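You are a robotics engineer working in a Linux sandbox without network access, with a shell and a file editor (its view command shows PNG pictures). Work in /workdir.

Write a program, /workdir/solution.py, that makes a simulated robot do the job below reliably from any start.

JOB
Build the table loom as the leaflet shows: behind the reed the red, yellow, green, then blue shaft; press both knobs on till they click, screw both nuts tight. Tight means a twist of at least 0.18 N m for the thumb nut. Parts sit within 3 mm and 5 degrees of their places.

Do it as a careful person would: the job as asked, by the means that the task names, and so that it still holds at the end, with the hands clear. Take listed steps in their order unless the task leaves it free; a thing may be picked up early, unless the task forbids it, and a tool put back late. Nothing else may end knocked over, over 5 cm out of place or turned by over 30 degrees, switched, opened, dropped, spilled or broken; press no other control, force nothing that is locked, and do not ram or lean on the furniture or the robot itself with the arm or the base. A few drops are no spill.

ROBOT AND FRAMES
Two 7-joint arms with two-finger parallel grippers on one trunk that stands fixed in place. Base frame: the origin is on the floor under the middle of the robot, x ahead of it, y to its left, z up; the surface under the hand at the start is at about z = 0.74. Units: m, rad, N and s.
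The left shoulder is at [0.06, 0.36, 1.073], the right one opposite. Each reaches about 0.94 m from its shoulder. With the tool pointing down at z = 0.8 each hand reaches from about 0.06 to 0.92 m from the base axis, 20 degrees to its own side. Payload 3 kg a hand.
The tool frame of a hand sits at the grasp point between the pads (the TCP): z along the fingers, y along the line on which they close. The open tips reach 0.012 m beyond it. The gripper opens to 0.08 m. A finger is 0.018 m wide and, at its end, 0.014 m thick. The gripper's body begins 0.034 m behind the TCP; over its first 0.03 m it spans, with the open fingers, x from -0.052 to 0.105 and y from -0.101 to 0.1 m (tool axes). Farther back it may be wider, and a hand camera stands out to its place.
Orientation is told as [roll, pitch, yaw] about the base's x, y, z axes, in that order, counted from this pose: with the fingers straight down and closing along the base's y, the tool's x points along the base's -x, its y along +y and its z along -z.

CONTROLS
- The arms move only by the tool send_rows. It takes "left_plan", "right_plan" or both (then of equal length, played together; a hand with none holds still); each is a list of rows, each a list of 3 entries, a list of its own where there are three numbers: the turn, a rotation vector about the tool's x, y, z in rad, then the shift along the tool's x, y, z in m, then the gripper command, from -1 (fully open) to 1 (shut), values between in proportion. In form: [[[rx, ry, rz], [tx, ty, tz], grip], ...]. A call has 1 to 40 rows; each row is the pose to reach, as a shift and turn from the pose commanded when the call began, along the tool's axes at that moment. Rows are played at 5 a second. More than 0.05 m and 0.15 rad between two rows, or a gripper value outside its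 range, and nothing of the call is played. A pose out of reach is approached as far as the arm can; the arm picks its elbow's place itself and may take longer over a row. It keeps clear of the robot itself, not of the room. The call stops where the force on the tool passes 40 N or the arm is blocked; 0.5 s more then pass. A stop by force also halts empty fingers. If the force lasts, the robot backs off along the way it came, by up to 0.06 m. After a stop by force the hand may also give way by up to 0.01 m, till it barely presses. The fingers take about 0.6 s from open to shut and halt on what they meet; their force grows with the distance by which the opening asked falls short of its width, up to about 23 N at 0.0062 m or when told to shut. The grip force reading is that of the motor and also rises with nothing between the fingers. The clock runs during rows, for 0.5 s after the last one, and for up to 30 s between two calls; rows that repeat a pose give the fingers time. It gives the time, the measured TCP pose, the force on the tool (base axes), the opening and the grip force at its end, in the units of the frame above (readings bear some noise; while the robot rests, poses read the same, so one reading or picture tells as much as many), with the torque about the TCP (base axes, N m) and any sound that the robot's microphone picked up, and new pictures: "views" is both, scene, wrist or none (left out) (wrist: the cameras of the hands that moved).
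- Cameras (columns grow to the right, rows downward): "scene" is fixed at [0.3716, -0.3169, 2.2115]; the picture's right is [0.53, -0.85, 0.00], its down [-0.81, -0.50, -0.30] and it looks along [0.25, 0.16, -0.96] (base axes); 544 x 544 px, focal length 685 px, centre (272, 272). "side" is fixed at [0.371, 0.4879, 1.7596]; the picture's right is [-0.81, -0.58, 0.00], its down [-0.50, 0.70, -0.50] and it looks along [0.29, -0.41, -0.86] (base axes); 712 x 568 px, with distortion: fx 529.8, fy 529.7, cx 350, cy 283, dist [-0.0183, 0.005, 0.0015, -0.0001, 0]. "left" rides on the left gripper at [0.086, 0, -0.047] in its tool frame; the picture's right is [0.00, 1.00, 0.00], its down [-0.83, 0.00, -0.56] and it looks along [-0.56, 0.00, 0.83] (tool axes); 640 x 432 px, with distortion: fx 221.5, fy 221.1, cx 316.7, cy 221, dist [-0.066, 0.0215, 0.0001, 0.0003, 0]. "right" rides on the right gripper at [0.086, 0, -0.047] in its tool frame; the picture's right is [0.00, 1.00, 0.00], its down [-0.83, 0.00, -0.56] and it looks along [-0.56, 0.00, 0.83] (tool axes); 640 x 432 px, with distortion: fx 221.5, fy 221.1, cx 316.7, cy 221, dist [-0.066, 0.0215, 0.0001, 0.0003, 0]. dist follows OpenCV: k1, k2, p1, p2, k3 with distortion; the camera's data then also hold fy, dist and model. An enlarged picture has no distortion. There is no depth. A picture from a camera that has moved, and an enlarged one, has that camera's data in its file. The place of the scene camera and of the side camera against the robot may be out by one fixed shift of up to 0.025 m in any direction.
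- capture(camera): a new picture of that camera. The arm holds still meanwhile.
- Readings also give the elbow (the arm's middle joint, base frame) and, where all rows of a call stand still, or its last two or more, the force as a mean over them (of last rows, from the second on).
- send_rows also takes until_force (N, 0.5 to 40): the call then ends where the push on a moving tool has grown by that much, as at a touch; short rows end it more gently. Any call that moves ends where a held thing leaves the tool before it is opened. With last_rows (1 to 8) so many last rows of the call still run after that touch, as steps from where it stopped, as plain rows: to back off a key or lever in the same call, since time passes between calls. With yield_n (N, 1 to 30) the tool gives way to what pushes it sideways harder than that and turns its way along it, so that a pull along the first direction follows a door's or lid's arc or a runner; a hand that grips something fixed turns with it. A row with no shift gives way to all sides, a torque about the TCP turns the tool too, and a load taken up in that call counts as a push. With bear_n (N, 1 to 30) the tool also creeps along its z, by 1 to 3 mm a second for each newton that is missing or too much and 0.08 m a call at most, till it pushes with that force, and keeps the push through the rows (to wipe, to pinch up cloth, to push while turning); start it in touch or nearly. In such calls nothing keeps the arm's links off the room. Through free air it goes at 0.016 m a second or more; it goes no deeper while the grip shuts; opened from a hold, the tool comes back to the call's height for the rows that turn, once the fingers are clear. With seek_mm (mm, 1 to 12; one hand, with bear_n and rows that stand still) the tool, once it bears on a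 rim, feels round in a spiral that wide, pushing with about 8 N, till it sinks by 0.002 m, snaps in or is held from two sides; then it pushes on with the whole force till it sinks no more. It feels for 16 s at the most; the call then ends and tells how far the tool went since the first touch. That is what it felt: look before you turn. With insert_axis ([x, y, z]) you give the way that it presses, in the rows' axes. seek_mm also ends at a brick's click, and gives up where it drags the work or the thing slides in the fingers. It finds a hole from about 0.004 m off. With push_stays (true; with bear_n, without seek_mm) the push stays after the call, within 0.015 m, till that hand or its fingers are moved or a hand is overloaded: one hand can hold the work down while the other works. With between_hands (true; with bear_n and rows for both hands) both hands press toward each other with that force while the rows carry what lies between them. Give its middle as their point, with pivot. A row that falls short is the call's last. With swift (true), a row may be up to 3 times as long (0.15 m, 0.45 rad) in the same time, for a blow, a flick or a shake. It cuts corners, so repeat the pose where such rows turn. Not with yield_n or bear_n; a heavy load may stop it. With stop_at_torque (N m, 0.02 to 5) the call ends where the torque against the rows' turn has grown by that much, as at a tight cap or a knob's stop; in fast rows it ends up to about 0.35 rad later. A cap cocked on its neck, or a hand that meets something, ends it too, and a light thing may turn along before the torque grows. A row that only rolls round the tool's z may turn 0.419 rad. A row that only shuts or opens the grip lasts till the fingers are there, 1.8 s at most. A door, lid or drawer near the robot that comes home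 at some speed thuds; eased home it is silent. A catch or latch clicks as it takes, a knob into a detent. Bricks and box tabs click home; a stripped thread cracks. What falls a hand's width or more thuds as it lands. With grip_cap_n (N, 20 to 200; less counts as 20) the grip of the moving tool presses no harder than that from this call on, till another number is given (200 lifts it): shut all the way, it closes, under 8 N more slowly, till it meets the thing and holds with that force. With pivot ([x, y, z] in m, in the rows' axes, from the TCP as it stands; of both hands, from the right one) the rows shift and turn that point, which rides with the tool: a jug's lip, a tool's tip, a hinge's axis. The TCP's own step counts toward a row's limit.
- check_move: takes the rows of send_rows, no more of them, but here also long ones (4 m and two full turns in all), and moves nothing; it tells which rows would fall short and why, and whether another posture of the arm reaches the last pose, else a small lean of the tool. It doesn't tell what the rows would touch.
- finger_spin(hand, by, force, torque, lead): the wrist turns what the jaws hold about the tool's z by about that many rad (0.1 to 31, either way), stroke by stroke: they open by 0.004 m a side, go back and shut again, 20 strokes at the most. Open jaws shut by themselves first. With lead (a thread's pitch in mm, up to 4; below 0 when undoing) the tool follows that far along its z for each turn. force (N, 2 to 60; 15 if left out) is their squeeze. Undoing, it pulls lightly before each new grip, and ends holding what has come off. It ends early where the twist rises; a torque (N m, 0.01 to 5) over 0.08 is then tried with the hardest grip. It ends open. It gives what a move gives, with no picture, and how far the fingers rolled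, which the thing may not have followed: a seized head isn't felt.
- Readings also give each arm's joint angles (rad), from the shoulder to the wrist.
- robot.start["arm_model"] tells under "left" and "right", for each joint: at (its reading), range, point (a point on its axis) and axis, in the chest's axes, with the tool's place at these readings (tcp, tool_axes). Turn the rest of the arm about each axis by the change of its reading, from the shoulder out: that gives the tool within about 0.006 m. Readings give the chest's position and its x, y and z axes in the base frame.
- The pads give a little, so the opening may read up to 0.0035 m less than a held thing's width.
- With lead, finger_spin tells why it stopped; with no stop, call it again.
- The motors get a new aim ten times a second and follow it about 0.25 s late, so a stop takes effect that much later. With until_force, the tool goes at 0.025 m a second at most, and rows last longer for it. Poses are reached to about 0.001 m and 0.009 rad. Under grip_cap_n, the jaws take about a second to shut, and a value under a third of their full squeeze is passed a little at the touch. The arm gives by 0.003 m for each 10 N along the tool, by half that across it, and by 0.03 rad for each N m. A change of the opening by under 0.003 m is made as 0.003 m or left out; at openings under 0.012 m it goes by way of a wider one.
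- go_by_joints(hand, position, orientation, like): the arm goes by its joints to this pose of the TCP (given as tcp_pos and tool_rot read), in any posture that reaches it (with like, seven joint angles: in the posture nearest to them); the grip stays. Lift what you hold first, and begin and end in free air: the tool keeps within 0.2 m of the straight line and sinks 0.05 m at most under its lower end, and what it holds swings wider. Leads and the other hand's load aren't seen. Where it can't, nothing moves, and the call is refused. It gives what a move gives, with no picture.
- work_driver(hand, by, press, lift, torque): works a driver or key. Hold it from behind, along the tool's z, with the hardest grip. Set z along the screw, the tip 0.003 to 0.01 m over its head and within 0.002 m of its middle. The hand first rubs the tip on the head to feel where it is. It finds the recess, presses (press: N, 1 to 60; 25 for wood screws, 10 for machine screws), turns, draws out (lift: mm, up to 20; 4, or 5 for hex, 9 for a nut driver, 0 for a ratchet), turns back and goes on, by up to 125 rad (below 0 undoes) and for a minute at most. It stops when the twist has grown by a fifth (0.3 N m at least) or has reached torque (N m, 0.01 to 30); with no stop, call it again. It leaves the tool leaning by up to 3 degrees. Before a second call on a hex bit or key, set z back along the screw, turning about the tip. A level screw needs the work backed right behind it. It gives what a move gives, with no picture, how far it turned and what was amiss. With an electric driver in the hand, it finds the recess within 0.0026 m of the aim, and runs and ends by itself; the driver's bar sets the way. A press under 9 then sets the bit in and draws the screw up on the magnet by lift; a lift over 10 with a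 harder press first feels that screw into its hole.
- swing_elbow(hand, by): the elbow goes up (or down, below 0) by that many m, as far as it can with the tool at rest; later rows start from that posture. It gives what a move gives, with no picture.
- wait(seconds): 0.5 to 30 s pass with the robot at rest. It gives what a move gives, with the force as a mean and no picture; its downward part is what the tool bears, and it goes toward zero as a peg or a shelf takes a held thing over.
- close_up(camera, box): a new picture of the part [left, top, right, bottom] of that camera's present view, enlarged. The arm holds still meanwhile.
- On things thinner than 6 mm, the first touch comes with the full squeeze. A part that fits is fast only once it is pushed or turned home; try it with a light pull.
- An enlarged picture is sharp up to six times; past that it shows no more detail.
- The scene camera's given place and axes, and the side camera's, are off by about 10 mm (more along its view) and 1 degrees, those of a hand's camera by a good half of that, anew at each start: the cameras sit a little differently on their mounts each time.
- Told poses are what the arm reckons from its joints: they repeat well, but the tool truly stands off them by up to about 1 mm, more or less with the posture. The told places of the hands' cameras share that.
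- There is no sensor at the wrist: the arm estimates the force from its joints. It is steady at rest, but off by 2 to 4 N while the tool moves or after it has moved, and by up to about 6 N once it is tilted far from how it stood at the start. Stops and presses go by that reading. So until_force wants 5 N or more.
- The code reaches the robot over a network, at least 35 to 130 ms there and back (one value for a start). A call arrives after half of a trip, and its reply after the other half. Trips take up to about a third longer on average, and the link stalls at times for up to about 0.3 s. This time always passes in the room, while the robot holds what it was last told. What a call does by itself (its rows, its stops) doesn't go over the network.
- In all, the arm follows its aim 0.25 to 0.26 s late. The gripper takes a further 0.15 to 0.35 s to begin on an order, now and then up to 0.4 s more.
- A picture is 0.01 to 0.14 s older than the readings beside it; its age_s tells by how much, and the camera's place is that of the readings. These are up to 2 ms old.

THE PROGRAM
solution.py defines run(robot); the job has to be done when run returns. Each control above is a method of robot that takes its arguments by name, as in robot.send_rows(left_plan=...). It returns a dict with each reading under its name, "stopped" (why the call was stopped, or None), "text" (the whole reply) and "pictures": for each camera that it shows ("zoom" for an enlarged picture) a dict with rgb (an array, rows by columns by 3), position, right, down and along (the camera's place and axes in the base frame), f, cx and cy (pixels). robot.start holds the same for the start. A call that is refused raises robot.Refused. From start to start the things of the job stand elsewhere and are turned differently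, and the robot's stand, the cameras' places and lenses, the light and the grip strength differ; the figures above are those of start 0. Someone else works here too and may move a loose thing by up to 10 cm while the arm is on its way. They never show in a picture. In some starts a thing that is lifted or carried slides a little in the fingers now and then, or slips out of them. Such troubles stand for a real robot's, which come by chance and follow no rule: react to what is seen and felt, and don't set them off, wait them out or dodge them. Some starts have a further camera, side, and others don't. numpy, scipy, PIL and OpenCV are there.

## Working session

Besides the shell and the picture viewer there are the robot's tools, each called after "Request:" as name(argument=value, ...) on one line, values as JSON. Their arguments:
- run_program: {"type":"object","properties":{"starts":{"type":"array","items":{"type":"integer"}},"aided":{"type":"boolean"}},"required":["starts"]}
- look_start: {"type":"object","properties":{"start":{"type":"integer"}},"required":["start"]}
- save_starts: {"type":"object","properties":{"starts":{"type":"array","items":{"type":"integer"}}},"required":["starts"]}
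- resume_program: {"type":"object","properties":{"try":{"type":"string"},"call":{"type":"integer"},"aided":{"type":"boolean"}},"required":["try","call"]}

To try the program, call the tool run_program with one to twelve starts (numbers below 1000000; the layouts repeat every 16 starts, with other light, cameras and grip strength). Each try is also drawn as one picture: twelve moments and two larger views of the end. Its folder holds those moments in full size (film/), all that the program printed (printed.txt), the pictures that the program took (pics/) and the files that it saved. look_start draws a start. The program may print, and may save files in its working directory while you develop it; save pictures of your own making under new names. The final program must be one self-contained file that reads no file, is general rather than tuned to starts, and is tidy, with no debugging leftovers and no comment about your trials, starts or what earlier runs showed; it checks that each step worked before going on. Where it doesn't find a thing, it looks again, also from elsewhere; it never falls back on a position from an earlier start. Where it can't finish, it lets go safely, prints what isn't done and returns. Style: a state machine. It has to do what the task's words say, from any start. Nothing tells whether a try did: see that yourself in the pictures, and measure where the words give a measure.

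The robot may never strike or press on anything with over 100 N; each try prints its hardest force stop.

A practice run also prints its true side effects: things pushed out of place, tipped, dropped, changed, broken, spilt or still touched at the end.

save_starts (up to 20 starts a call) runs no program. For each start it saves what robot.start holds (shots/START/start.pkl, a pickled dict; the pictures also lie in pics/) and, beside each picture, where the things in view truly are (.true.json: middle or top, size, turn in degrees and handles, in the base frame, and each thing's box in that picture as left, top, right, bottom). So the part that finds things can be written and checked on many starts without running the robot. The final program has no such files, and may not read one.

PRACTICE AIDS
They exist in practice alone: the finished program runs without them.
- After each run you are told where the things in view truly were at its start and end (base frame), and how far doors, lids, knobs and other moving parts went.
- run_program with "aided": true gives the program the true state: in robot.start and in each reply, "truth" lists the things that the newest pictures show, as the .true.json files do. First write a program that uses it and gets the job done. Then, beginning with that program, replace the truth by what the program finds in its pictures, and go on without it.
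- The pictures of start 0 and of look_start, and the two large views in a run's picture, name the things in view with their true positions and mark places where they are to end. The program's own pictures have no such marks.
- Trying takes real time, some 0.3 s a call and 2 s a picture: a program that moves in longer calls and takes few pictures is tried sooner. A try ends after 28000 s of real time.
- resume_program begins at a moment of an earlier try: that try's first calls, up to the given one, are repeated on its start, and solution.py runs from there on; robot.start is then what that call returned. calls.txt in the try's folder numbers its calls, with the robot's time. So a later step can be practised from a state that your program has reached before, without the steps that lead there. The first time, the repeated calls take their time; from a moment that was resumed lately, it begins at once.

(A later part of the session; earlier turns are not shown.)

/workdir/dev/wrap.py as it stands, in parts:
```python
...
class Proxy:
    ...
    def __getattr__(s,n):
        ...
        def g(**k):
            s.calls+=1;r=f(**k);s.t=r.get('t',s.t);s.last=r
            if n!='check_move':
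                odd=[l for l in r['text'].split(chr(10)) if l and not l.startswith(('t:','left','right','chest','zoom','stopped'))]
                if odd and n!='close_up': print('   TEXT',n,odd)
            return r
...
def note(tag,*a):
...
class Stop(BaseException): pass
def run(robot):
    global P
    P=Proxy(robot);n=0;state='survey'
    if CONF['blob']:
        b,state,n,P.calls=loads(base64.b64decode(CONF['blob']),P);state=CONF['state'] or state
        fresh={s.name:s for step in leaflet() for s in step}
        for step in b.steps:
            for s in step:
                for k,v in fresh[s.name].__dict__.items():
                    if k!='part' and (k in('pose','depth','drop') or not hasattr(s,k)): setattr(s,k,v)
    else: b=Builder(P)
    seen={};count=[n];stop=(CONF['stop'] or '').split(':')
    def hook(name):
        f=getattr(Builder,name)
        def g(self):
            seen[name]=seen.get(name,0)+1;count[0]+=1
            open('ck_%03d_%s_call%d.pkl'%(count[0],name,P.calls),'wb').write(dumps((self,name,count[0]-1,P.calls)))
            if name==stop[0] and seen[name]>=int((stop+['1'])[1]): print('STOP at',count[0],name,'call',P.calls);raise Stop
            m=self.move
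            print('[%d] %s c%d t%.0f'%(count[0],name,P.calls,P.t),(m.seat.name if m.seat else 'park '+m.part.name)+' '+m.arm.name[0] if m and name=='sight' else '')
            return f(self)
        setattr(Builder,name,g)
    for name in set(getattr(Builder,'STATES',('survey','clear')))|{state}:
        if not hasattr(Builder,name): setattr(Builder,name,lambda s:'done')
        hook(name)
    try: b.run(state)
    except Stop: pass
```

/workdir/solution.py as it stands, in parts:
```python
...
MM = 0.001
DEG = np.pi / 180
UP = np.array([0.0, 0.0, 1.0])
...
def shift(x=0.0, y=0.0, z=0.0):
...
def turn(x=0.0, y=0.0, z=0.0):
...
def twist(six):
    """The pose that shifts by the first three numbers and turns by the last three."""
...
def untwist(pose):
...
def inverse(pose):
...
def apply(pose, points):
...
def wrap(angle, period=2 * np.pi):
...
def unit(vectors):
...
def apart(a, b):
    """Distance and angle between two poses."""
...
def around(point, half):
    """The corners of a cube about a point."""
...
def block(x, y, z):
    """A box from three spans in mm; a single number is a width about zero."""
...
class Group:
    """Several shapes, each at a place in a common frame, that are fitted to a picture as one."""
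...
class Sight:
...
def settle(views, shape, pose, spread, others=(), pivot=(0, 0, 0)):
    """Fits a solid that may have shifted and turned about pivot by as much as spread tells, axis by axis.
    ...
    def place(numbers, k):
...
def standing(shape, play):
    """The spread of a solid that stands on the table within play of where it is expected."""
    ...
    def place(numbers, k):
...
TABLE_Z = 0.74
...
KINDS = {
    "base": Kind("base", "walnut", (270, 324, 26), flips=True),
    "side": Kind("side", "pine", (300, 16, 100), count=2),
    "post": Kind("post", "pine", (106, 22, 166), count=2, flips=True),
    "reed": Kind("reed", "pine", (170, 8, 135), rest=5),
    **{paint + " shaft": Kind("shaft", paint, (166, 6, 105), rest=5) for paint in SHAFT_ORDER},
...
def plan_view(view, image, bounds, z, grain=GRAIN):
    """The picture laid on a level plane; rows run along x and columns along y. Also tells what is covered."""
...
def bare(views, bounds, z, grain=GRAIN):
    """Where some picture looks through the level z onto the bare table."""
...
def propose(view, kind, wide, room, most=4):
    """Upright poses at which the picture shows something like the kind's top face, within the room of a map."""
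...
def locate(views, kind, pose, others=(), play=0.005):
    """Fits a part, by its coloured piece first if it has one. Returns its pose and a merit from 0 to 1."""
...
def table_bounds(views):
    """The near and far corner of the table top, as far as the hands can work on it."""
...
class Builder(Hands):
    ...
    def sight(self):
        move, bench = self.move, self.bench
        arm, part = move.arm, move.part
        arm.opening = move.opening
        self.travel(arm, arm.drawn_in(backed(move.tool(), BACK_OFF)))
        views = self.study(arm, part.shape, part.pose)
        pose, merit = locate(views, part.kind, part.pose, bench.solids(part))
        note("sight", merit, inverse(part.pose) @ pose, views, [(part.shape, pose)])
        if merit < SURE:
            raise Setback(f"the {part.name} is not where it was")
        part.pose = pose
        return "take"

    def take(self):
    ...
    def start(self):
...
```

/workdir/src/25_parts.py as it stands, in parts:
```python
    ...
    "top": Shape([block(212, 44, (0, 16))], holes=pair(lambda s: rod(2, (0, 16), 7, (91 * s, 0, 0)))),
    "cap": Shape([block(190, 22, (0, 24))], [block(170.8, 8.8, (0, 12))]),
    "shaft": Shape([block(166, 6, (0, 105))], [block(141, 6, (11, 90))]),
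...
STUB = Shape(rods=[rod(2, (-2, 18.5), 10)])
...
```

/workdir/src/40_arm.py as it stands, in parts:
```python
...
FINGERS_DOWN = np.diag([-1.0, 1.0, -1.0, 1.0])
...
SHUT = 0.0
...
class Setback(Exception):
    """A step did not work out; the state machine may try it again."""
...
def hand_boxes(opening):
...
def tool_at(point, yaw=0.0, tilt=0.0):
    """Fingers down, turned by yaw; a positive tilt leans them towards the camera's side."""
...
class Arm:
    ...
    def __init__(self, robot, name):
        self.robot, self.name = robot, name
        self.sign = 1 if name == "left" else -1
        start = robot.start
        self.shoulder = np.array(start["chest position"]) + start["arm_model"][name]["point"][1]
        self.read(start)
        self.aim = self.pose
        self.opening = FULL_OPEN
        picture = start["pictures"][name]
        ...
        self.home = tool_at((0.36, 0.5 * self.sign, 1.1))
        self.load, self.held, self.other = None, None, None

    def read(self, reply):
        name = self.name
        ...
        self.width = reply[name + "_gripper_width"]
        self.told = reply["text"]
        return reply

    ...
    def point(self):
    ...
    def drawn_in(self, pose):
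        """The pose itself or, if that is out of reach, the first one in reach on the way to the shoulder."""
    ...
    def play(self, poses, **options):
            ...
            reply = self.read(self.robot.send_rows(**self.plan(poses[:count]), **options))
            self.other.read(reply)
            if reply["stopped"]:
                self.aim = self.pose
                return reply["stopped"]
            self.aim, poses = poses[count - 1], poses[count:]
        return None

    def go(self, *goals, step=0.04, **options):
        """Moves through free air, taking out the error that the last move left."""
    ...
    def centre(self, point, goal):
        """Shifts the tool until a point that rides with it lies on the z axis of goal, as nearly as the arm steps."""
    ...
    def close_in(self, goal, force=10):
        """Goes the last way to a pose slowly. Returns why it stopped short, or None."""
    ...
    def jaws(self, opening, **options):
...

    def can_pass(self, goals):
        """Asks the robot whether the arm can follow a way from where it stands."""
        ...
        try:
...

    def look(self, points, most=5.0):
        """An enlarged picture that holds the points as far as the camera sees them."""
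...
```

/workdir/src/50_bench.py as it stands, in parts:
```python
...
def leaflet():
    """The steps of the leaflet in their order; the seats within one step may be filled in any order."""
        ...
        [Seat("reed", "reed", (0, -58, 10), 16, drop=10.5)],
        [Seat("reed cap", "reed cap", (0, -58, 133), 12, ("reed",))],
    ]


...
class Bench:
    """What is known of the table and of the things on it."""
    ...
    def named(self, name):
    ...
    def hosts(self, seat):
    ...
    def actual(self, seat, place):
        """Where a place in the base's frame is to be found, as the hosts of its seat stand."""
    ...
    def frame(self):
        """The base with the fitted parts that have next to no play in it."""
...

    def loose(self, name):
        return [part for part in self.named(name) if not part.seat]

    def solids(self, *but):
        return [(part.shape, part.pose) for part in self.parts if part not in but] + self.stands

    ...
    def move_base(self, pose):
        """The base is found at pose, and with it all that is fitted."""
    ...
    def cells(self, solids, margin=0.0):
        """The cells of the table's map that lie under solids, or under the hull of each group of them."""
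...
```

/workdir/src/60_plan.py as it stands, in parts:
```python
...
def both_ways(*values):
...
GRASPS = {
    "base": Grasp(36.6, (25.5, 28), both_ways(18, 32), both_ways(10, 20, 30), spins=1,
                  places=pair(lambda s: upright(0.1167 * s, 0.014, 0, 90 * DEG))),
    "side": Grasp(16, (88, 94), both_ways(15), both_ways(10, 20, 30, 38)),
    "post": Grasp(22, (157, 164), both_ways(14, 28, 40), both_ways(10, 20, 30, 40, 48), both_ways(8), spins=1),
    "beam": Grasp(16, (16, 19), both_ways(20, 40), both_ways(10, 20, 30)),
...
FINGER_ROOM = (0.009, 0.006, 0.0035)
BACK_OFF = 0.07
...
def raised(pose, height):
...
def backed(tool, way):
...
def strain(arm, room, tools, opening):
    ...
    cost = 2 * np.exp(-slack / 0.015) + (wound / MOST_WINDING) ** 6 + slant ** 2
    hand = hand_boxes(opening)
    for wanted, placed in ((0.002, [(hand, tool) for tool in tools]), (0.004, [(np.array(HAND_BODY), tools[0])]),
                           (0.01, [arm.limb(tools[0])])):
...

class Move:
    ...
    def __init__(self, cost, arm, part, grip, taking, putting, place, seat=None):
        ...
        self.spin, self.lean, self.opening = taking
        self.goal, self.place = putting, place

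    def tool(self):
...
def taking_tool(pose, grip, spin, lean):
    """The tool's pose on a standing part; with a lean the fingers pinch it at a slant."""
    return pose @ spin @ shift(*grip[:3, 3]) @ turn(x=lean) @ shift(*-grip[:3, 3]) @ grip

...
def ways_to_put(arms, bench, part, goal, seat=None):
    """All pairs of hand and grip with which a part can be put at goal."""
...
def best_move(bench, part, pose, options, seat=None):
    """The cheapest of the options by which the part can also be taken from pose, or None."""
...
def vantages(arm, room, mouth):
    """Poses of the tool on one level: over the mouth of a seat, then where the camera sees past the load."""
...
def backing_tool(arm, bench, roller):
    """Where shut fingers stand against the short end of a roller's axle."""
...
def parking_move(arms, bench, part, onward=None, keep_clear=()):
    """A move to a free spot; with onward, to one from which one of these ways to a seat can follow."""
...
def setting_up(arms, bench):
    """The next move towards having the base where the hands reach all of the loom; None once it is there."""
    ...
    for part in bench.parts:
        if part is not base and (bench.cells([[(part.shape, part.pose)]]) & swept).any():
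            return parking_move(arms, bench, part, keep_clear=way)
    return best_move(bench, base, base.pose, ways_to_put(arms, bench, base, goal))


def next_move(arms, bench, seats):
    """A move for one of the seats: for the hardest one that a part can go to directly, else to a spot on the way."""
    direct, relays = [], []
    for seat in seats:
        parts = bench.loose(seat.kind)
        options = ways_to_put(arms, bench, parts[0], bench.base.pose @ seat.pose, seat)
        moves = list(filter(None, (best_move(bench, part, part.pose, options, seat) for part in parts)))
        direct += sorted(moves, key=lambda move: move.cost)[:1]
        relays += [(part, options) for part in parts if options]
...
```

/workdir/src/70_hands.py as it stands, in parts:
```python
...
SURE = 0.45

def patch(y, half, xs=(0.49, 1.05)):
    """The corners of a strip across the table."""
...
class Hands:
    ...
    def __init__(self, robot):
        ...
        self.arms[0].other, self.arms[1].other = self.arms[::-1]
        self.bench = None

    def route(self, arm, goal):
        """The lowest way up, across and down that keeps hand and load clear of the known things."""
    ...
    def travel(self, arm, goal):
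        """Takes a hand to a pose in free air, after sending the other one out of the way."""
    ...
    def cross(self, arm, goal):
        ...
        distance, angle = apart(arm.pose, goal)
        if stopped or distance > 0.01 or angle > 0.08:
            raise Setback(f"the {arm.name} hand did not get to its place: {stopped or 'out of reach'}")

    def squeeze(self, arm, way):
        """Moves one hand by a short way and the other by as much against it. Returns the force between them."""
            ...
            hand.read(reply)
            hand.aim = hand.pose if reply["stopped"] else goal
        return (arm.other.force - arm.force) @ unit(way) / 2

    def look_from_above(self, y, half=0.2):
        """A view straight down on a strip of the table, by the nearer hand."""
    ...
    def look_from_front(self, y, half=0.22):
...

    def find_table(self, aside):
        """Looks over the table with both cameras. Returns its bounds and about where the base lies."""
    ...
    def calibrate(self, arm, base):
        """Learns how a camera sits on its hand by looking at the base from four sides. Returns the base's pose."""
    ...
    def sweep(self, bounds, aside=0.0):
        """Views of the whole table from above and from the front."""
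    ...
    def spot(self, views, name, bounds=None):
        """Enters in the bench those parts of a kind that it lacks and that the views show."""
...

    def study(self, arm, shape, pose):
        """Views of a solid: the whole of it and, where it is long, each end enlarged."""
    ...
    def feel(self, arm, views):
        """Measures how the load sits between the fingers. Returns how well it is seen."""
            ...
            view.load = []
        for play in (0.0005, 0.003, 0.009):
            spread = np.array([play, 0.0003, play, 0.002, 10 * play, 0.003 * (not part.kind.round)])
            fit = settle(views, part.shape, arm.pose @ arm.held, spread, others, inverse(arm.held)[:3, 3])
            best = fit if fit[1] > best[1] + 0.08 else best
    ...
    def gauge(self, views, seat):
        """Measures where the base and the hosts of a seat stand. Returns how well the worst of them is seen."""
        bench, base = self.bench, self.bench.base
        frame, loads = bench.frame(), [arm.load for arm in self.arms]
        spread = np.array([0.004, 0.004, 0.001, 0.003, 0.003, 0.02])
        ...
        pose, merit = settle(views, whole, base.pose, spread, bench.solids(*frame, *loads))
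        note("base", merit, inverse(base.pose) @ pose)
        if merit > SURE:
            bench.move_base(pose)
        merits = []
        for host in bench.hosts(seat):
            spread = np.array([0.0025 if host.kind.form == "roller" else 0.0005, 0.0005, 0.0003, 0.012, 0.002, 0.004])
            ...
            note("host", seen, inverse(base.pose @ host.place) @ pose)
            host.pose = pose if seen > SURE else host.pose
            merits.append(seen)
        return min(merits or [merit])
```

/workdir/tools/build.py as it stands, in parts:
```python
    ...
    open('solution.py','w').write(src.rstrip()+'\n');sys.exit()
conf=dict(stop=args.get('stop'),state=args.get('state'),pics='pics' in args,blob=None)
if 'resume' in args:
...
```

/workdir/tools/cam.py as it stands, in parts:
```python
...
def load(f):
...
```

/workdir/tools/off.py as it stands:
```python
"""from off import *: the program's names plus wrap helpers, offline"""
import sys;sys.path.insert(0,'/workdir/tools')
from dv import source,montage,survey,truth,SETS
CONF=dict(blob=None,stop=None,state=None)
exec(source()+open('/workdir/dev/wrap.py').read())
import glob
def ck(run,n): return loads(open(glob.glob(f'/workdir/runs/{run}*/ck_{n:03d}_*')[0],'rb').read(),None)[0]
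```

```bash
cd /workdir
python3 - <<'E'
p='src/25_parts.py';s=open(p).read()
s=s.replace("[block(170.8, 8.8, (0, 12))]","[block(170.8, 8.8, (0, 10))]")
open(p,'w').write(s)

p='src/50_bench.py';s=open(p).read()
s=s.replace('(0, -58, 133), 12, ("reed",)','(0, -58, 135), 10, ("reed",)')
s=s.replace('''    def solids(self, *but):''','''    def lacking(self):
        return [name for name, kind in KINDS.items() if len(self.named(name)) < kind.count]

    def solids(self, *but):''')
open(p,'w').write(s)

p='src/40_arm.py';s=open(p).read()
s=s.replace('''        self.load, self.held, self.other = None, None, None
''','''        self.load, self.held, self.other = None, None, None
        self.shunned, self.told = [], ""
''')
s=s.replace('''        self.read(start)
        self.aim = self.pose
''','''        self.told = ""
        self.read(start)
        self.aim = self.pose
''').replace('''        self.shunned, self.told = [], ""
''','''        self.shunned = []
''')
s=s.replace('''        self.told = reply["text"]
''','''        self.told += reply["text"]
''')
s=s.replace('''            self.other.read(reply)
            if reply["stopped"]:
                self.aim = self.pose
                return reply["stopped"]
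            self.aim, poses = poses[count - 1], poses[count:]
        return None
''','''            self.other.read(reply)
            self.aim, poses = self.pose if reply["stopped"] else poses[count - 1], poses[count:]
            if self.load and self.width < 0.5 * GRASPS[self.load.kind.form].width:
                raise Setback(f"the {self.load.name} has slipped out of the fingers")
            if reply["stopped"]:
                return reply["stopped"]
        return None
''')
a=s.index('    def can_pass');b=s.index('    def look(')
s=s[:a]+'''    def spin(self, angle, pitch, torque):
        """Turns what lies between the fingers. Returns how far they rolled and whether the twist stopped them."""
        reply = self.read(self.robot.finger_spin(hand=self.name, by=angle, lead=pitch / MM, torque=torque))
        self.aim, self.opening = self.pose, self.width
        return reply["fingers rolled"], "twist" in (reply["stopped"] or "")

    def unwind(self):
        """Goes home by the joints, into the posture that the arm had at the start."""
        angles = Rotation.from_matrix((self.home @ FINGERS_DOWN)[:3, :3]).as_euler("xyz")
        self.read(self.robot.go_by_joints(hand=self.name, position=self.home[:3, 3].tolist(), orientation=angles.tolist(),
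                                          like=self.robot.start[self.name + "_joint angles"]))
        self.aim = self.pose

'''+s[b:]
open(p,'w').write(s)

p='src/60_plan.py';s=open(p).read()
s=s.replace('''    hand = hand_boxes(opening)
    for wanted, placed''','''    for pose in arm.shunned:
        distance, angle = apart(pose, tools[0])
        cost += 6 * np.exp(-(distance / 0.15) ** 2 - (angle / 0.3) ** 2)
    hand = hand_boxes(opening)
    for wanted, placed''')
s=s.replace('''    """The tool's pose on a standing part; with a lean the fingers pinch it at a slant."""
    return pose @ spin @ shift(*grip[:3, 3]) @ turn(x=lean)''','''    """The tool's pose on a standing part. With a lean the fingers pinch it at a slant, and deeper, as it will sag."""
    return pose @ spin @ shift(*grip[:3, 3] - 0.035 * lean ** 2 * UP) @ turn(x=lean)''')
s=s.replace('''        self.goal, self.place = putting, place
''','''        self.goal, self.place, self.origin = putting, place, None
        self.attempts = 0
''')
s=s.replace('''        if part is not base and (bench.cells([[(part.shape, part.pose)]]) & swept).any():
            return parking_move(arms, bench, part, keep_clear=way)
    return best_move(bench, base, base.pose, ways_to_put(arms, bench, base, goal))
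''','''        if part is not base and (bench.cells([[(part.shape, part.pose)]]) & swept).any():
            move = parking_move(arms, bench, part, keep_clear=way)
            break
    else:
        move = best_move(bench, base, base.pose, ways_to_put(arms, bench, base, goal))
    if not move:
        raise Setback("the base cannot be drawn within reach")
    return move
''')
s=s.replace('''        parts = bench.loose(seat.kind)
''','''        parts = bench.loose(seat.kind)
        if not parts:
            continue
''')
open(p,'w').write(s)

p='src/70_hands.py';s=open(p).read()
s=s.replace('''        if stopped or distance > 0.01 or angle > 0.08:
''','''        if stopped or distance > 0.01 or angle > 0.08:
            arm.shunned.append(goal)
''')
s=s.replace('''def patch(y, half, xs=(0.49, 1.05)):''','''def patch(y, half, xs=(0.45, 1.05)):''')
s=s.replace('''    def study(self, arm, shape, pose):''','''    def find_base(self, views):
        """Looks for the base, with what is fitted in it, about where it was. Tells whether it is found."""
        bench, base = self.bench, self.bench.base
        wide = base.pose[:2, 3] + np.array([[-1], [1]]) * (0.12 + base.kind.margin)
        room = np.ones(plan_view(views[0], views[0].tone, wide, 0)[1].shape, bool)
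        guesses = [base.pose] + [pose for view in views for _, pose in propose(view, base.kind, wide, room, 2)]
        fits = []
        for guess in guesses:
            guess = guess @ turn(z=np.pi * (guess[:3, 0] @ base.pose[:3, 0] < 0))
            fits.append(settle(views, bench.whole(), guess, standing(base.shape, 0.008), bench.unfitted()))
        pose, merit = max(fits, key=lambda fit: fit[1])
        note("found base", merit, inverse(base.pose) @ pose, views, [(base.shape, pose)])
        if merit > SURE:
            bench.move_base(pose)
        return merit > SURE

    def study(self, arm, shape, pose):''')
a=s.index('        frame, loads = bench.frame()');b=s.index('        note("base"')
s=s[:a]+'''        loads = [arm.load for arm in self.arms]
        spread = np.array([0.004, 0.004, 0.001, 0.003, 0.003, 0.02])
        pose, merit = settle(views, bench.whole(), base.pose, spread, bench.solids(*bench.frame(), *loads))
'''+s[b:]
s=s.replace('''        """Measures where the base and the hosts of a seat stand. Returns how well the worst of them is seen."""''','''        """Measures where the base and the hosts of a seat stand."""''')
s=s.replace('''        if merit > SURE:
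            bench.move_base(pose)
        merits = []
''','''        if merit < SURE:
            self.lost = base
            raise Setback("the loom is not where it was")
        bench.move_base(pose)
''')
s=s.replace('''            host.pose = pose if seen > SURE else host.pose
            merits.append(seen)
        return min(merits or [merit])
''','''            host.pose = pose if seen > SURE else host.pose

    def examine(self, views, part):
        """Measures a fitted part. Returns its pose, if it is seen, and whether that is in its place."""
        bench, best = self.bench, (None, SURE - 0.1)
        goal = bench.actual(part.seat, part.place)
        for play in (0.002, 0.008):
            spread = np.array([play, 0.001, play, 0.012, 0.02, 0.006])
            if part.kind.round:
                spread = np.array([0.001, 0.001, play, 0.003, 0.003, 0])
            fit = settle(views, part.shape, goal, spread, bench.solids(part))
            best = fit if fit[1] > best[1] + 0.1 else best
        pose = best[0]
        note("examine", part.seat.name, best[1], None if pose is None else inverse(goal) @ pose, views, [(part.shape, goal if pose is None else pose)])
        if pose is None:
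            return None, False
        middle = part.shape.bounds.mean(0)
        return pose, np.linalg.norm(apply(inverse(goal) @ pose, middle) - middle) < 0.003 and apart(goal, pose)[1] < 3 * DEG
''')
s=s.replace('''        self.bench = None

    def route''','''        self.bench, self.lost = None, None

    def route''')
s=s.replace('''            hand.aim = hand.pose if reply["stopped"] else goal
''','''            hand.aim = hand.pose if reply["stopped"] else goal
''')
s=s.replace('''        for play in (0.0005, 0.003, 0.009):
            spread = np.array([play, 0.0003, play, 0.002, 10 * play, 0.003 * (not part.kind.round)])
''','''        for play in (0.0005, 0.003, 0.009):
            spread = np.array([play, 0.0003, play, 0.002, 10 * play, 0.003 * (not part.kind.round)])
''')
open(p,'w').write(s)
p='src/50_bench.py';s=open(p).read()
s=s.replace('''    def loose(self, name):''','''    def whole(self):
        return Group([(part.shape, part.place) for part in self.frame()])

    def unfitted(self):
        return self.solids(self.base, *(part for part in self.parts if part.seat))

    def loose(self, name):''')
open(p,'w').write(s)
E
cat > src/90_machine.py <<'E'
# ---------------------------------------------------------------- the state machine

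NUDGES = MM * np.array([(0, 0)] + sorted(itertools.product(both_ways(1.2, 2.4, 3.6), both_ways(0.8, 1.6)),
                                         key=lambda nudge: np.hypot(nudge[0], 2 * nudge[1])))
MOST_SETBACKS = 14
THREAD_PITCH = 0.001
NUT_TORQUE = 0.3


class Builder(Hands):
    """Each state is a method that does one step, checks it and returns the name of the next state.

    A step that fails raises Setback, which leads to the state recover.
    """

    def __init__(self, robot):
        super().__init__(robot)
        self.steps = leaflet()
        self.move = None
        self.setbacks = 0

    def run(self, state="survey"):
        while state != "done":
            try:
                state = getattr(self, state)()
            except (Setback, self.robot.Refused) as trouble:
                print("Setback:", trouble)
                self.setbacks += 1
                state = "recover" if self.setbacks <= MOST_SETBACKS else "give_up"

    @property
    def aside(self):
        """How far to shift the points of view, so that a second look differs from the first."""
        return (0, 0.08, -0.08)[self.setbacks % 3]

    def open_seats(self):
        return [[seat for seat in step if not seat.part] for step in self.steps if not all(seat.part for seat in step)]

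    def let_go(self, arm, opening):
        arm.load = None
        arm.jaws(opening)
        arm.go(arm.drawn_in(backed(arm.pose, BACK_OFF)), step=0.015)

    # ---- finding things

    def survey(self):
        bounds, base = self.find_table(self.aside)
        if base is None:
            raise Setback("the base is not in sight")
        for arm in self.arms[::-1]:
            base = self.calibrate(arm, base)
        views = self.sweep(bounds)
        bounds[0, 0] = table_bounds(views)[0, 0]
        self.bench = Bench(bounds, base)
        self.take_stock(views)
        if self.bench.lacking():
            self.take_stock(views + self.sweep(bounds, 0.08))
        return "choose"

    def take_stock(self, views):
        bench = self.bench
        for name in bench.lacking():
            self.spot(views, name)
        bench.free = bare(views, bench.bounds, TABLE_Z) | bench.cells([[solid] for solid in bench.solids()], 0.025)
        note("stock", bench.lacking(), views[:9], bench.solids())

    def search(self):
        bench, part = self.bench, self.lost
        if part:
            if part is not bench.base and part in bench.parts:
                bench.parts.remove(part)
            y = part.pose[1, 3] + self.aside
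            views = [self.look_from_above(y), self.look_from_front(y)]
            if part is not bench.base:
                near = np.clip(part.pose[:2, 3] + [[-0.13], [0.13]], *bench.bounds)
                found = self.spot(views, part.name, near)
                note("search", found, views, bench.solids())
            elif not self.find_base(views):
                raise Setback("the base is not in sight")
            self.lost = None
            if not bench.lacking():
                return "choose"
        self.take_stock(self.sweep(bench.bounds, self.aside))
        seats = self.open_seats()[0]
        if not any(bench.loose(seat.kind) for seat in seats):
            raise Setback(f"no {seats[0].kind} is in sight")
        return "choose"

    def choose(self):
        bench, steps = self.bench, self.open_seats()
        self.move = None
        if not steps:
            return "inspect"
        if self.lost or not any(bench.loose(seat.kind) for seat in steps[0]):
            return "search"
        self.move = setting_up(self.arms, bench) or next_move(self.arms, bench, steps[0])
        return "sight"

    # ---- fetching a part

    def sight(self):
        move, bench = self.move, self.bench
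        arm, part = move.arm, move.part
        arm.opening = move.opening
        self.travel(arm, arm.drawn_in(backed(move.tool(), BACK_OFF)))
        views = self.study(arm, part.shape, part.pose)
        pose, merit = locate(views, part.kind, part.pose, bench.solids(part))
        note("sight", merit, inverse(part.pose) @ pose, views, [(part.shape, pose)])
        if merit < SURE:
            self.lost = part
            raise Setback(f"the {part.name} is not where it was")
        part.pose = move.origin = pose
        return "take"

    def take(self):
        move = self.move
        arm, part, tool = move.arm, move.part, move.tool()
        self.lost = part
        if arm.go(backed(tool, 0.028), step=0.02, until_force=15) or arm.close_in(tool):
            raise Setback(f"the fingers met something on their way to the {part.name}")
        arm.jaws(SHUT)
        note("take", arm.width * 1e3, inverse(tool) @ arm.pose)
        if not -0.0025 < arm.width - GRASPS[part.kind.form].width < 0.0025 + 0.01 * abs(move.lean):
            arm.jaws(move.opening)
            raise Setback(f"the {part.name} is not between the fingers")
        slid = twist(untwist(inverse(tool) @ arm.pose) * (1, 0, 1, 0, 1, 0))
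        self.lost, arm.load, arm.held = None, part, inverse(move.grip @ slid)
        return "draw" if part is self.bench.base else "carry"

    def draw(self):
        move = self.move
        arm, base = move.arm, move.part
        arm.held = inverse(arm.pose) @ base.pose
        stopped = arm.go(move.goal @ inverse(arm.held), step=0.008, until_force=25)
        note("draw", arm.width * 1e3, stopped, arm.force)
        base.pose, self.lost = arm.pose @ arm.held, base
        self.let_go(arm, move.opening)
        if stopped:
            raise Setback("the base has met something")
        return "search"

    def carry(self):
        move = self.move
        arm, part = move.arm, move.part
        arm.go(raised(arm.pose, 0.025), step=0.008)
        way = (move.seat.depth if move.seat else 0) + 0.012
        self.travel(arm, move.goal @ shift(z=way) @ move.grip)
        note("carry", arm.width * 1e3)
        return "park" if not move.seat else "brace" if part.name == "knob" else "aim"

    def park(self):
        move = self.move
        arm, part = move.arm, move.part
        self.feel(arm, [arm.look(apply(arm.pose @ arm.held, 1.3 * part.shape.corners))])
        arm.close_in(move.goal @ inverse(arm.held))
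        part.pose = move.goal
        note("park", inverse(move.goal) @ arm.pose @ arm.held, arm.force)
        self.let_go(arm, move.opening)
        return "choose"

    # ---- setting a part into its seat

    def aim(self):
        move, bench = self.move, self.bench
        arm, part, seat = move.arm, move.part, move.seat
        mouth, views = move.goal @ shift(z=seat.depth), []
        ends = part.shape.bounds[:, 0].clip(-0.11, 0.11) * (not part.kind.round)
        over, *aside = vantages(arm, bench.room(part), mouth)
        arm.go(over, step=0.025)
        for tool in aside or [over]:
            arm.go(tool, step=0.025)
            views.append(arm.look(apply(bench.base.pose @ shift(z=0.05), 2 * bench.base.shape.corners)))
            self.feel(arm, views[-1:])
            views += [arm.look(apply(mouth, around((x, 0, 0), 0.035))) for x in np.unique(ends)]
        self.gauge(views, seat)
        note("aim", views, [(p.shape, p.pose) for p in bench.parts if p.place is not None])
        move.goal = bench.actual(seat, move.place)
        note("goal", inverse(bench.base.pose @ move.place) @ move.goal)
        arm.go(over, move.goal @ shift(z=seat.depth + 0.02) @ inverse(arm.held), step=0.025)
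        return "insert"

    def height(self):
        """How far the load still is from its place, along the axis of its seat."""
        arm = self.move.arm
        return (inverse(self.move.goal) @ arm.pose @ arm.held)[2, 3]

    def poise(self):
        """Holds the load just outside its seat; each further attempt tries another spot nearby."""
        move = self.move
        arm = move.arm
        if move.attempts == len(NUDGES):
            raise Setback(f"the {move.seat.name} does not go in")
        goal = move.goal @ shift(*NUDGES[move.attempts])
        move.attempts += 1
        arm.go(goal @ shift(z=move.seat.depth + 0.003) @ inverse(arm.held), step=0.008)
        arm.centre(arm.held[:3, 3], goal)
        note("over", inverse(move.goal) @ arm.pose @ arm.held)

    def withdraw(self):
        move = self.move
        move.arm.go(shift(*move.goal[:3, 2] * (move.seat.depth + 0.004 - self.height())) @ move.arm.pose, step=0.005)

    def sink(self, level):
        """Lowers the load along the seat's axis to a level above its place. Returns how far its higher end lags."""
        move = self.move
        arm, part = move.arm, move.part
        stopped = arm.close_in(shift(*move.goal[:3, 2] * (level - 0.0005 - self.height())) @ arm.aim, 7)
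        self.feel(arm, [arm.look(apply(arm.pose @ arm.held, part.shape.corners))])
        ends = apply(inverse(move.goal) @ part.pose, part.shape.bounds * (1, 0, 0))[:, 2]
        note("sink", bool(stopped), inverse(move.goal) @ part.pose, ends * 1e3, arm.force)
        return ends.max() - level

    def insert(self):
        move = self.move
        seat = move.seat
        self.poise()
        started = max(seat.depth - 0.006, seat.drop)
        if self.sink(started) > 0.003 or (started > seat.drop + 0.001 and self.sink(seat.drop) > 0.005):
            self.withdraw()
            return "aim" if move.attempts % 4 == 1 else "insert"
        return "screw" if move.part.name == "nut" else "release"

    def screw(self):
        move = self.move
        arm, way = move.arm, move.seat.drop
        arm.load, self.lost, stops = None, move.part, 0
        for _ in range(7):
            rolled, stopped = arm.spin(5 * np.pi, THREAD_PITCH, NUT_TORQUE)
            note("spin", rolled, stopped, inverse(move.goal) @ arm.pose @ arm.held, arm.width * 1e3)
            way, stops = max(0, way - rolled / (2 * np.pi) * THREAD_PITCH), (stops + 1) * stopped
            if stops == 2:
                self.lost = None
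                return "release"
            arm.go(shift(*apply(move.goal, move.grip[:3, 3] + way * UP) - arm.point) @ arm.pose, step=0.005)
        raise Setback(f"the {move.seat.name} does not get tight")

    # ---- pressing a knob on

    def brace(self):
        move, bench = self.move, self.bench
        helper, (roller,) = move.arm.other, bench.hosts(move.seat)
        helper.opening = SHUT
        outward = -bench.base.pose[:3, 0]
        self.cross(helper, raised(shift(*0.012 * outward) @ backing_tool(helper, bench, roller), 0.08))
        views = [helper.look(apply(bench.base.pose, 2 * bench.base.shape.corners)),
                 helper.look(apply(roller.pose, roller.shape.corners))]
        self.gauge(views, move.seat)
        note("brace", views, [(p.shape, p.pose) for p in bench.parts if p.place is not None])
        tool = backing_tool(helper, bench, roller)
        helper.go(shift(*0.008 * outward) @ tool, step=0.02)
        helper.close_in(tool, 6)
        note("braced", inverse(tool) @ helper.pose, helper.force)
        return "align"

    def align(self):
        move, bench = self.move, self.bench
        arm, part, seat = move.arm, move.part, move.seat
        goal = bench.actual(seat, move.place)
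        eye = (inverse(arm.held) @ arm.lens)[:2, 3]
        aside = -unit(eye) * max(np.linalg.norm(eye), 0.025)
        arm.go(goal @ shift(*aside, seat.depth + 0.01) @ inverse(arm.held), step=0.012)
        self.feel(arm, [arm.look(apply(arm.pose @ arm.held, 1.3 * part.shape.corners))])
        views = [arm.look(apply(goal, around((0, 0, 0.01), 0.016)))]
        stub, merit = settle(views, STUB, goal, np.array([0.004, 0.004, 0.001, 0, 0, 0]))
        note("stub", merit, inverse(goal) @ stub, views, [(STUB, stub)])
        move.goal = stub if merit > SURE else goal
        return "press"

    def press(self):
        move = self.move
        arm, seat, inward = move.arm, move.seat, -move.goal[:3, 2]
        helper = arm.other
        self.poise()
        arm.told = ""
        arm.close_in(shift(*inward * (seat.depth + 0.001)) @ arm.aim, 6)
        force = 0
        for _ in range(24):
            if "snap" in arm.told or force > (34 if self.height() < 0.011 else 9):
                break
            force = self.squeeze(arm, 0.0015 * inward)
            note("push", inverse(move.goal) @ arm.pose @ arm.held, force, (arm.point - helper.point) @ inward * 1e3)
        if "snap" not in arm.told:
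            self.squeeze(arm, -0.0003 * max(force, 1) * inward)
            self.withdraw()
            return "align"
        arm.load = None
        self.squeeze(arm, -0.0003 * max(force, 1) * inward)
        arm.jaws(0.042)
        helper.go(shift(*inward * 0.012) @ helper.pose, step=0.01)
        self.cross(helper, helper.home)
        return "release"

    # ---- checking the work

    def release(self):
        move = self.move
        arm, part, seat = move.arm, move.part, move.seat
        part.pose, part.seat, part.place, seat.part = move.goal, seat, move.place, part
        self.let_go(arm, max(arm.width, GRASPS[part.kind.form].width + 2 * FINGER_ROOM[-1]))
        return "check"

    def check(self):
        move, bench = self.move, self.bench
        arm, part = move.arm, move.part
        pose, home = (None, False) if part.name == "knob" else self.examine(self.study(arm, part.shape, part.pose), part)
        if not home:
            views = self.look_over(part)
            self.gauge(views, part.seat)
            pose, home = self.examine(views, part)
        if not home:
            name, part.seat.part, part.seat, part.place = part.seat.name, None, None, None
            part.pose, self.lost = (part.pose, part) if pose is None else (pose, None)
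            raise Setback(f"the {name} does not sit in its place")
        part.pose = bench.actual(part.seat, part.place)
        return "choose"

    def inspect(self):
        bench = self.bench
        views = self.look_over(bench.base)
        self.gauge(views, self.steps[0][0])
        for part in bench.parts:
            if part.seat:
                pose, home = self.examine(views, part)
                if pose is not None and not home:
                    print(f"Not done: the {part.seat.name} is out of its place.")
        for arm in self.arms:
            self.cross(arm, arm.home)
        print("All steps of the leaflet are done.")
        return "done"

    # ---- after a setback

    def clear_hands(self):
        """Puts back what a hand still holds and takes both hands away from the work."""
        move = self.move
        for arm in sorted(self.arms, key=lambda arm: arm.load is not None):
            part = arm.load
            if part and arm.width < 0.5 * GRASPS[part.kind.form].width:
                part.pose, self.lost, arm.load = arm.pose @ arm.held, part, None
            elif part:
                if part is not self.bench.base:
                    self.travel(arm, raised(move.origin @ move.spin @ inverse(arm.held), 0.03))
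                    arm.close_in(move.tool() if move.lean else move.origin @ move.spin @ inverse(arm.held))
                    part.pose = move.origin
                self.let_go(arm, move.opening)
            if apart(arm.pose, arm.home)[0] > 0.05:
                if arm.point[2] < 1.0:
                    arm.go(arm.drawn_in(backed(arm.pose, 0.04)), step=0.01)
                try:
                    self.cross(arm, arm.home)
                except Setback:
                    arm.unwind()

    def recover(self):
        self.clear_hands()
        return "choose" if self.bench else "survey"

    def give_up(self):
        try:
            self.clear_hands()
        except (Setback, self.robot.Refused) as trouble:
            print("The hands are not clear:", trouble)
        print("Not done:", ", ".join(seat.name for step in self.open_seats() for seat in step) or "the last look")
        return "done"


def run(robot):
    Builder(robot).run()
E
python3 - <<'E'
p='/workdir/src/70_hands.py';s=open(p).read()
s=s.replace('''    def find_table(self, aside):''','''    def look_over(self, part):
        """Views of the loom and of one part in it, from above and from two sides."""
        base, (x, y, _) = self.bench.base, part.pose[:3, 3]
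        arm, views = self.arms[int(y < base.pose[1, 3] + 0.05)], []
        for ahead, yaw in ((-0.02, 0), (0.02, np.pi)):
            self.travel(arm, arm.drawn_in(tool_at((x + ahead, y, 1.03), yaw * -arm.sign)))
            views += [arm.look(apply(base.pose @ shift(z=0.08), 1.1 * base.shape.corners))]
            views += [] if part is base else self.study(arm, part.shape, part.pose)
        return views

    def find_table(self, aside):''')
open(p,'w').write(s)
p='/workdir/dev/wrap.py';s=open(p).read()
s=s.replace("for name in set(getattr(Builder,'STATES',('survey','clear')))|{state}:","for name in 'survey search choose sight take draw carry park aim insert screw brace align press release check inspect recover give_up'.split():")
s=s.replace("if odd and n!='close_up': print('   TEXT',n,odd)","odd=[l for l in odd if not l.startswith(('fingers rolled','strokes'))]\n                if r.get('stopped') and 'as much as was asked' not in r['stopped']: odd.append(r['stopped'])\n                if odd and n!='close_up': print('   TEXT',n,odd)")
s=s.replace("P=Proxy(robot);n=0;","P=Proxy(robot);T0=time.time();n=0;")
s=s.replace("    except Stop: pass","    except Stop: pass\n    open('log_end.txt','w').write('real %.0f cpu %.0f'%(time.time()-T0,time.process_time()))")
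s=s.replace("def run(robot):\n    global P","_print=print\ndef print(*a,**k):\n    with open('log.txt','a') as f: _print(*a,file=f)\n    if not CONF.get('quiet') or not str(a[0]).startswith(('  ','[')): _print(*a)\ndef run(robot):\n    global P")
open(p,'w').write(s)
p='/workdir/tools/build.py';s=open(p).read()
s=s.replace("pics='pics' in args,","quiet='loud' not in args,")
open(p,'w').write(s)
E
python3 tools/build.py && python3 -c "
import ast;ast.parse(open('solution.py').read())"
```

```text
(no output)
```

Request:
run_program(starts=[1000,1001,1002,1003])

```text
start 1000: the program ran to its end; ended at 1704 s after 1298 calls; force stops 2, the hardest at 41 N; side effects: loom roller0 is still touched; picture: runs/035_start1000/film.png
truly, at the start (base frame, m): loom base middle [0.741, 0.023, 0.753], turned -89.0 degrees; loom side middle [0.803, 0.503, 0.79], turned -83.0 degrees; breast beam middle [0.838, 0.227, 0.753], turned -179.0 degrees; castle post middle [0.933, -0.371, 0.837], turned -88.0 degrees; loom side middle [0.824, 0.576, 0.79], turned -86.0 degrees; breast beam middle [0.87, 0.271, 0.753], turned 2.0 degrees; castle post middle [0.841, -0.48, 0.837], turned -99.0 degrees; cloth roller middle [0.588, -0.273, 0.761], turned 0.0 degrees; warp roller middle [0.662, -0.273, 0.761], turned 180.0 degrees; red heddle shaft middle [0.84, -0.24, 0.797], turned -90.0 degrees; yellow heddle shaft middle [0.756, -0.24, 0.797], turned -90.0 degrees; green heddle shaft middle [0.882, -0.24, 0.797], turned -90.0 degrees; blue heddle shaft middle [0.798, -0.24, 0.797], turned -90.0 degrees; loom reed middle [0.924, -0.24, 0.812], turned -90.0 degrees; reed cap middle [0.873, 0.349, 0.752], turned -24.0 degrees; castle top middle [0.731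, 0.438, 0.748], turned 1.0 degrees
truly, at the end (base frame, m): loom base middle [0.613, 0.043, 0.752], turned -88.0 degrees; loom side middle [0.617, -0.069, 0.799], turned -88.0 degrees; breast beam middle [0.838, 0.227, 0.753], turned -179.0 degrees; castle post middle [0.933, -0.371, 0.837], turned -88.0 degrees; loom side middle [0.609, 0.156, 0.799], turned -88.0 degrees; breast beam middle [0.87, 0.271, 0.753], turned 2.0 degrees; castle post middle [0.841, -0.48, 0.837], turned -99.0 degrees; cloth roller middle [0.352, -0.5, 1.12], turned -92.0 degrees; warp roller middle [0.569, -0.457, 0.755], turned -86.0 degrees; red heddle shaft middle [0.84, -0.24, 0.797], turned -90.0 degrees; yellow heddle shaft middle [0.756, -0.24, 0.797], turned -90.0 degrees; green heddle shaft middle [0.882, -0.24, 0.797], turned -90.0 degrees; blue heddle shaft middle [0.798, -0.24, 0.797], turned -90.0 degrees; loom reed middle [0.924, -0.24, 0.812], turned -90.0 degrees; reed cap middle [0.873, 0.349, 0.752], turned -24.0 degrees; castle top middle [0.731, 0.438, 0.748], turned 1.0 degrees
Setback: the warp roller does not go in
Setback: the warp roller does not go in
Setback: the loom is not where it was
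Setback: the loom is not where it was
Setback: the warp roller has slipped out of the fingers
Setback: the cloth roller has slipped out of the fingers
Setback: no cloth roller is in sight
Setback: no cloth roller is in sight
Setback: no cloth roller is in sight
Setback: no cloth roller is in sight
Setback: no cloth roller is in sight
Setback: no cloth roller is in sight
Setback: no cloth roller is in sight
Setback: no cloth roller is in sight
Setback: no cloth roller is in sight
Not done: cloth roller, warp roller, cloth knob, warp knob, front beam, back beam, left post, right post, red shaft, yellow shaft, green shaft, blue shaft, castle top, left nut, right nut, reed, reed cap

start 1001: the program ran to its end; ended at 1091 s after 570 calls; force stops 0; side effects: none; picture: runs/035_start1001/film.png
truly, at the start (base frame, m): loom base middle [0.78, -0.1, 0.753], turned -90.0 degrees; loom side middle [0.851, 0.338, 0.79], turned -90.0 degrees; breast beam middle [0.683, 0.097, 0.753], turned -1.0 degrees; castle post middle [0.785, -0.529, 0.837], turned -109.0 degrees; loom side middle [0.824, 0.43, 0.79], turned -74.0 degrees; breast beam middle [0.776, 0.145, 0.753], turned 0.0 degrees; castle post middle [0.903, -0.601, 0.837], turned -103.0 degrees; cloth roller middle [0.588, -0.423, 0.761], turned 0.0 degrees; warp roller middle [0.662, -0.423, 0.761], turned 180.0 degrees; red heddle shaft middle [0.84, -0.39, 0.797], turned -90.0 degrees; yellow heddle shaft middle [0.756, -0.39, 0.797], turned -90.0 degrees; green heddle shaft middle [0.882, -0.39, 0.797], turned -90.0 degrees; blue heddle shaft middle [0.798, -0.39, 0.797], turned -90.0 degrees; loom reed middle [0.924, -0.39, 0.812], turned -90.0 degrees; reed cap middle [0.74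, 0.19, 0.752], turned 177.0 degrees; castle top middle [0.845, 0.255, 0.748], turned -6.0 degrees
truly, at the end (base frame, m): loom base middle [0.62, -0.108, 0.752], turned -90.0 degrees; loom side middle [0.619, 0.005, 0.799], turned -90.0 degrees; breast beam middle [0.683, 0.097, 0.753], turned -1.0 degrees; castle post middle [0.785, -0.529, 0.837], turned -109.0 degrees; loom side middle [0.62, -0.221, 0.799], turned -90.0 degrees; breast beam middle [0.776, 0.145, 0.753], turned 0.0 degrees; castle post middle [0.903, -0.601, 0.837], turned -103.0 degrees; cloth roller middle [0.527, -0.116, 0.817], turned 0.0 degrees; warp roller middle [0.711, -0.115, 0.819], turned -180.0 degrees; red heddle shaft middle [0.84, -0.39, 0.797], turned -90.0 degrees; yellow heddle shaft middle [0.756, -0.39, 0.797], turned -90.0 degrees; green heddle shaft middle [0.882, -0.39, 0.797], turned -90.0 degrees; blue heddle shaft middle [0.798, -0.39, 0.797], turned -90.0 degrees; loom reed middle [0.924, -0.39, 0.812], turned -90.0 degrees; reed cap middle [0.74, 0.19, 0.752], turned 177.0 degrees; castle top middle [0.845, 0.255, 0.748], turned -6.0 degrees
Setback: the right camera does not make out the base
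Setback: the right camera does not make out the base
Setback: the warp roller has slipped out of the fingers
Setback: no warp roller is in sight
Setback: no warp roller is in sight
Setback: no warp roller is in sight
Setback: no warp roller is in sight
Setback: no warp roller is in sight
Setback: no warp roller is in sight
Setback: no warp roller is in sight
Setback: no warp roller is in sight
Setback: no warp roller is in sight
Setback: no warp roller is in sight
Setback: no warp roller is in sight
Setback: no warp roller is in sight
Not done: warp roller, cloth knob, warp knob, front beam, back beam, left post, right post, red shaft, yellow shaft, green shaft, blue shaft, castle top, left nut, right nut, reed, reed cap

start 1002: the program ran to its end; ended at 1857 s after 977 calls; force stops 0; side effects: none; picture: runs/035_start1002/film.png
truly, at the start (base frame, m): loom base middle [0.774, -0.046, 0.753], turned 83.0 degrees; loom side middle [0.753, 0.404, 0.79], turned -95.0 degrees; breast beam middle [0.818, 0.148, 0.753], turned -1.0 degrees; castle post middle [0.844, -0.466, 0.837], turned -96.0 degrees; loom side middle [0.735, 0.491, 0.79], turned -100.0 degrees; breast beam middle [0.818, 0.196, 0.753], turned 1.0 degrees; castle post middle [0.791, -0.6, 0.837], turned -96.0 degrees; cloth roller middle [0.588, -0.373, 0.761], turned 0.0 degrees; warp roller middle [0.662, -0.373, 0.761], turned 180.0 degrees; red heddle shaft middle [0.84, -0.34, 0.797], turned -90.0 degrees; yellow heddle shaft middle [0.756, -0.34, 0.797], turned -90.0 degrees; green heddle shaft middle [0.882, -0.34, 0.797], turned -90.0 degrees; blue heddle shaft middle [0.798, -0.34, 0.797], turned -90.0 degrees; loom reed middle [0.924, -0.34, 0.812],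 turned -90.0 degrees; reed cap middle [0.829, 0.256, 0.752], turned 4.0 degrees; castle top middle [0.792, 0.327, 0.748], turned 1.0 degrees
truly, at the end (base frame, m): loom base middle [0.631, -0.039, 0.752], turned 93.0 degrees; loom side middle [0.624, 0.074, 0.799], turned -87.0 degrees; breast beam middle [0.499, -0.047, 0.845], turned -87.0 degrees; castle post middle [0.621, -0.126, 0.846], turned -87.0 degrees; loom side middle [0.637, -0.152, 0.799], turned -87.0 degrees; breast beam middle [0.762, -0.032, 0.847], turned -87.0 degrees; castle post middle [0.611, 0.047, 0.846], turned 93.0 degrees; cloth roller middle [0.722, -0.024, 0.819], turned -177.0 degrees; warp roller middle [0.538, -0.035, 0.817], turned 3.0 degrees; red heddle shaft middle [0.652, -0.038, 0.852], turned -87.0 degrees; yellow heddle shaft middle [0.628, -0.039, 0.851], turned -87.0 degrees; green heddle shaft middle [0.604, -0.04, 0.851], turned -87.0 degrees; blue heddle shaft middle [0.58, -0.042, 0.851], turned -87.0 degrees; loom reed middle [0.924, -0.34, 0.812], turned -90.0 degrees; reed cap middle [0.829, 0.256, 0.752], turned 4.0 degrees; castle top middle [0.615, -0.04, 0.922], turned -87.0 degrees
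Setback: the knob is not between the fingers
Setback: the yellow shaft has slipped out of the fingers
Setback: the castle top has slipped out of the fingers
Setback: the left nut does not get tight
Setback: the left nut does not get tight
Setback: no hand can bring the left nut to its place
Setback: no hand can bring the left nut to its place
Setback: no hand can bring the left nut to its place
Setback: no hand can bring the left nut to its place
Setback: no hand can bring the left nut to its place
Setback: no hand can bring the left nut to its place
Setback: no hand can bring the left nut to its place
Setback: no hand can bring the left nut to its place
Setback: no hand can bring the left nut to its place
Setback: no hand can bring the left nut to its place
Not done: left nut, right nut, reed, reed cap

start 1003: the program ran to its end; ended at 863 s after 686 calls; force stops 0; side effects: none; picture: runs/035_start1003/film.png
truly, at the start (base frame, m): loom base middle [0.799, -0.065, 0.753], turned -97.0 degrees; loom side middle [0.805, 0.394, 0.79], turned -81.0 degrees; breast beam middle [0.72, 0.131, 0.753], turned 174.0 degrees; castle post middle [0.871, -0.505, 0.837], turned -77.0 degrees; loom side middle [0.848, 0.48, 0.79], turned -92.0 degrees; breast beam middle [0.841, 0.187, 0.753], turned -4.0 degrees; castle post middle [0.691, -0.555, 0.837], turned -109.0 degrees; cloth roller middle [0.588, -0.373, 0.761], turned 0.0 degrees; warp roller middle [0.662, -0.373, 0.761], turned 180.0 degrees; red heddle shaft middle [0.84, -0.34, 0.797], turned -90.0 degrees; yellow heddle shaft middle [0.756, -0.34, 0.797], turned -90.0 degrees; green heddle shaft middle [0.882, -0.34, 0.797], turned -90.0 degrees; blue heddle shaft middle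 [0.798, -0.34, 0.797], turned -90.0 degrees; loom reed middle [0.924, -0.34, 0.812], turned -90.0 degrees; reed cap middle [0.773, 0.25, 0.752], turned 2.0 degrees; castle top middle [0.826, 0.312, 0.748], turned -5.0 degrees
truly, at the end (base frame, m): loom base middle [0.614, -0.057, 0.752], turned -90.0 degrees; loom side middle [0.613, -0.17, 0.799], turned -90.0 degrees; breast beam middle [0.72, 0.131, 0.753], turned 174.0 degrees; castle post middle [0.871, -0.505, 0.837], turned -77.0 degrees; loom side middle [0.615, 0.057, 0.799], turned -90.0 degrees; breast beam middle [0.746, -0.058, 0.847], turned -90.0 degrees; castle post middle [0.691, -0.555, 0.837], turned -109.0 degrees; cloth roller middle [0.522, -0.066, 0.817], turned 0.0 degrees; warp roller middle [0.706, -0.067, 0.819], turned 180.0 degrees; red heddle shaft middle [0.84, -0.34, 0.797], turned -90.0 degrees; yellow heddle shaft middle [0.756, -0.34, 0.797], turned -90.0 degrees; green heddle shaft middle [0.882, -0.34, 0.797], turned -90.0 degrees; blue heddle shaft middle [0.798, -0.34, 0.797], turned -90.0 degrees; loom reed middle [0.924, -0.34, 0.812], turned -90.0 degrees; reed cap middle [0.773, 0.25, 0.752], turned 2.0 degrees; castle top middle [0.826, 0.312, 0.748], turned -5.0 degrees
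Setback: the right side does not go in
Setback: no hand can bring the front beam to its place
Setback: no hand can bring the front beam to its place
Setback: no hand can bring the front beam to its place
Setback: no hand can bring the front beam to its place
Setback: no hand can bring the front beam to its place
Setback: no hand can bring the front beam to its place
Setback: no hand can bring the front beam to its place
Setback: no hand can bring the front beam to its place
Setback: no hand can bring the front beam to its place
Setback: no hand can bring the front beam to its place
Setback: no hand can bring the front beam to its place
Setback: no hand can bring the front beam to its place
Setback: no hand can bring the front beam to its place
Setback: no hand can bring the front beam to its place
Not done: front beam, left post, right post, red shaft, yellow shaft, green shaft, blue shaft, castle top, left nut, right nut, reed, reed cap
```

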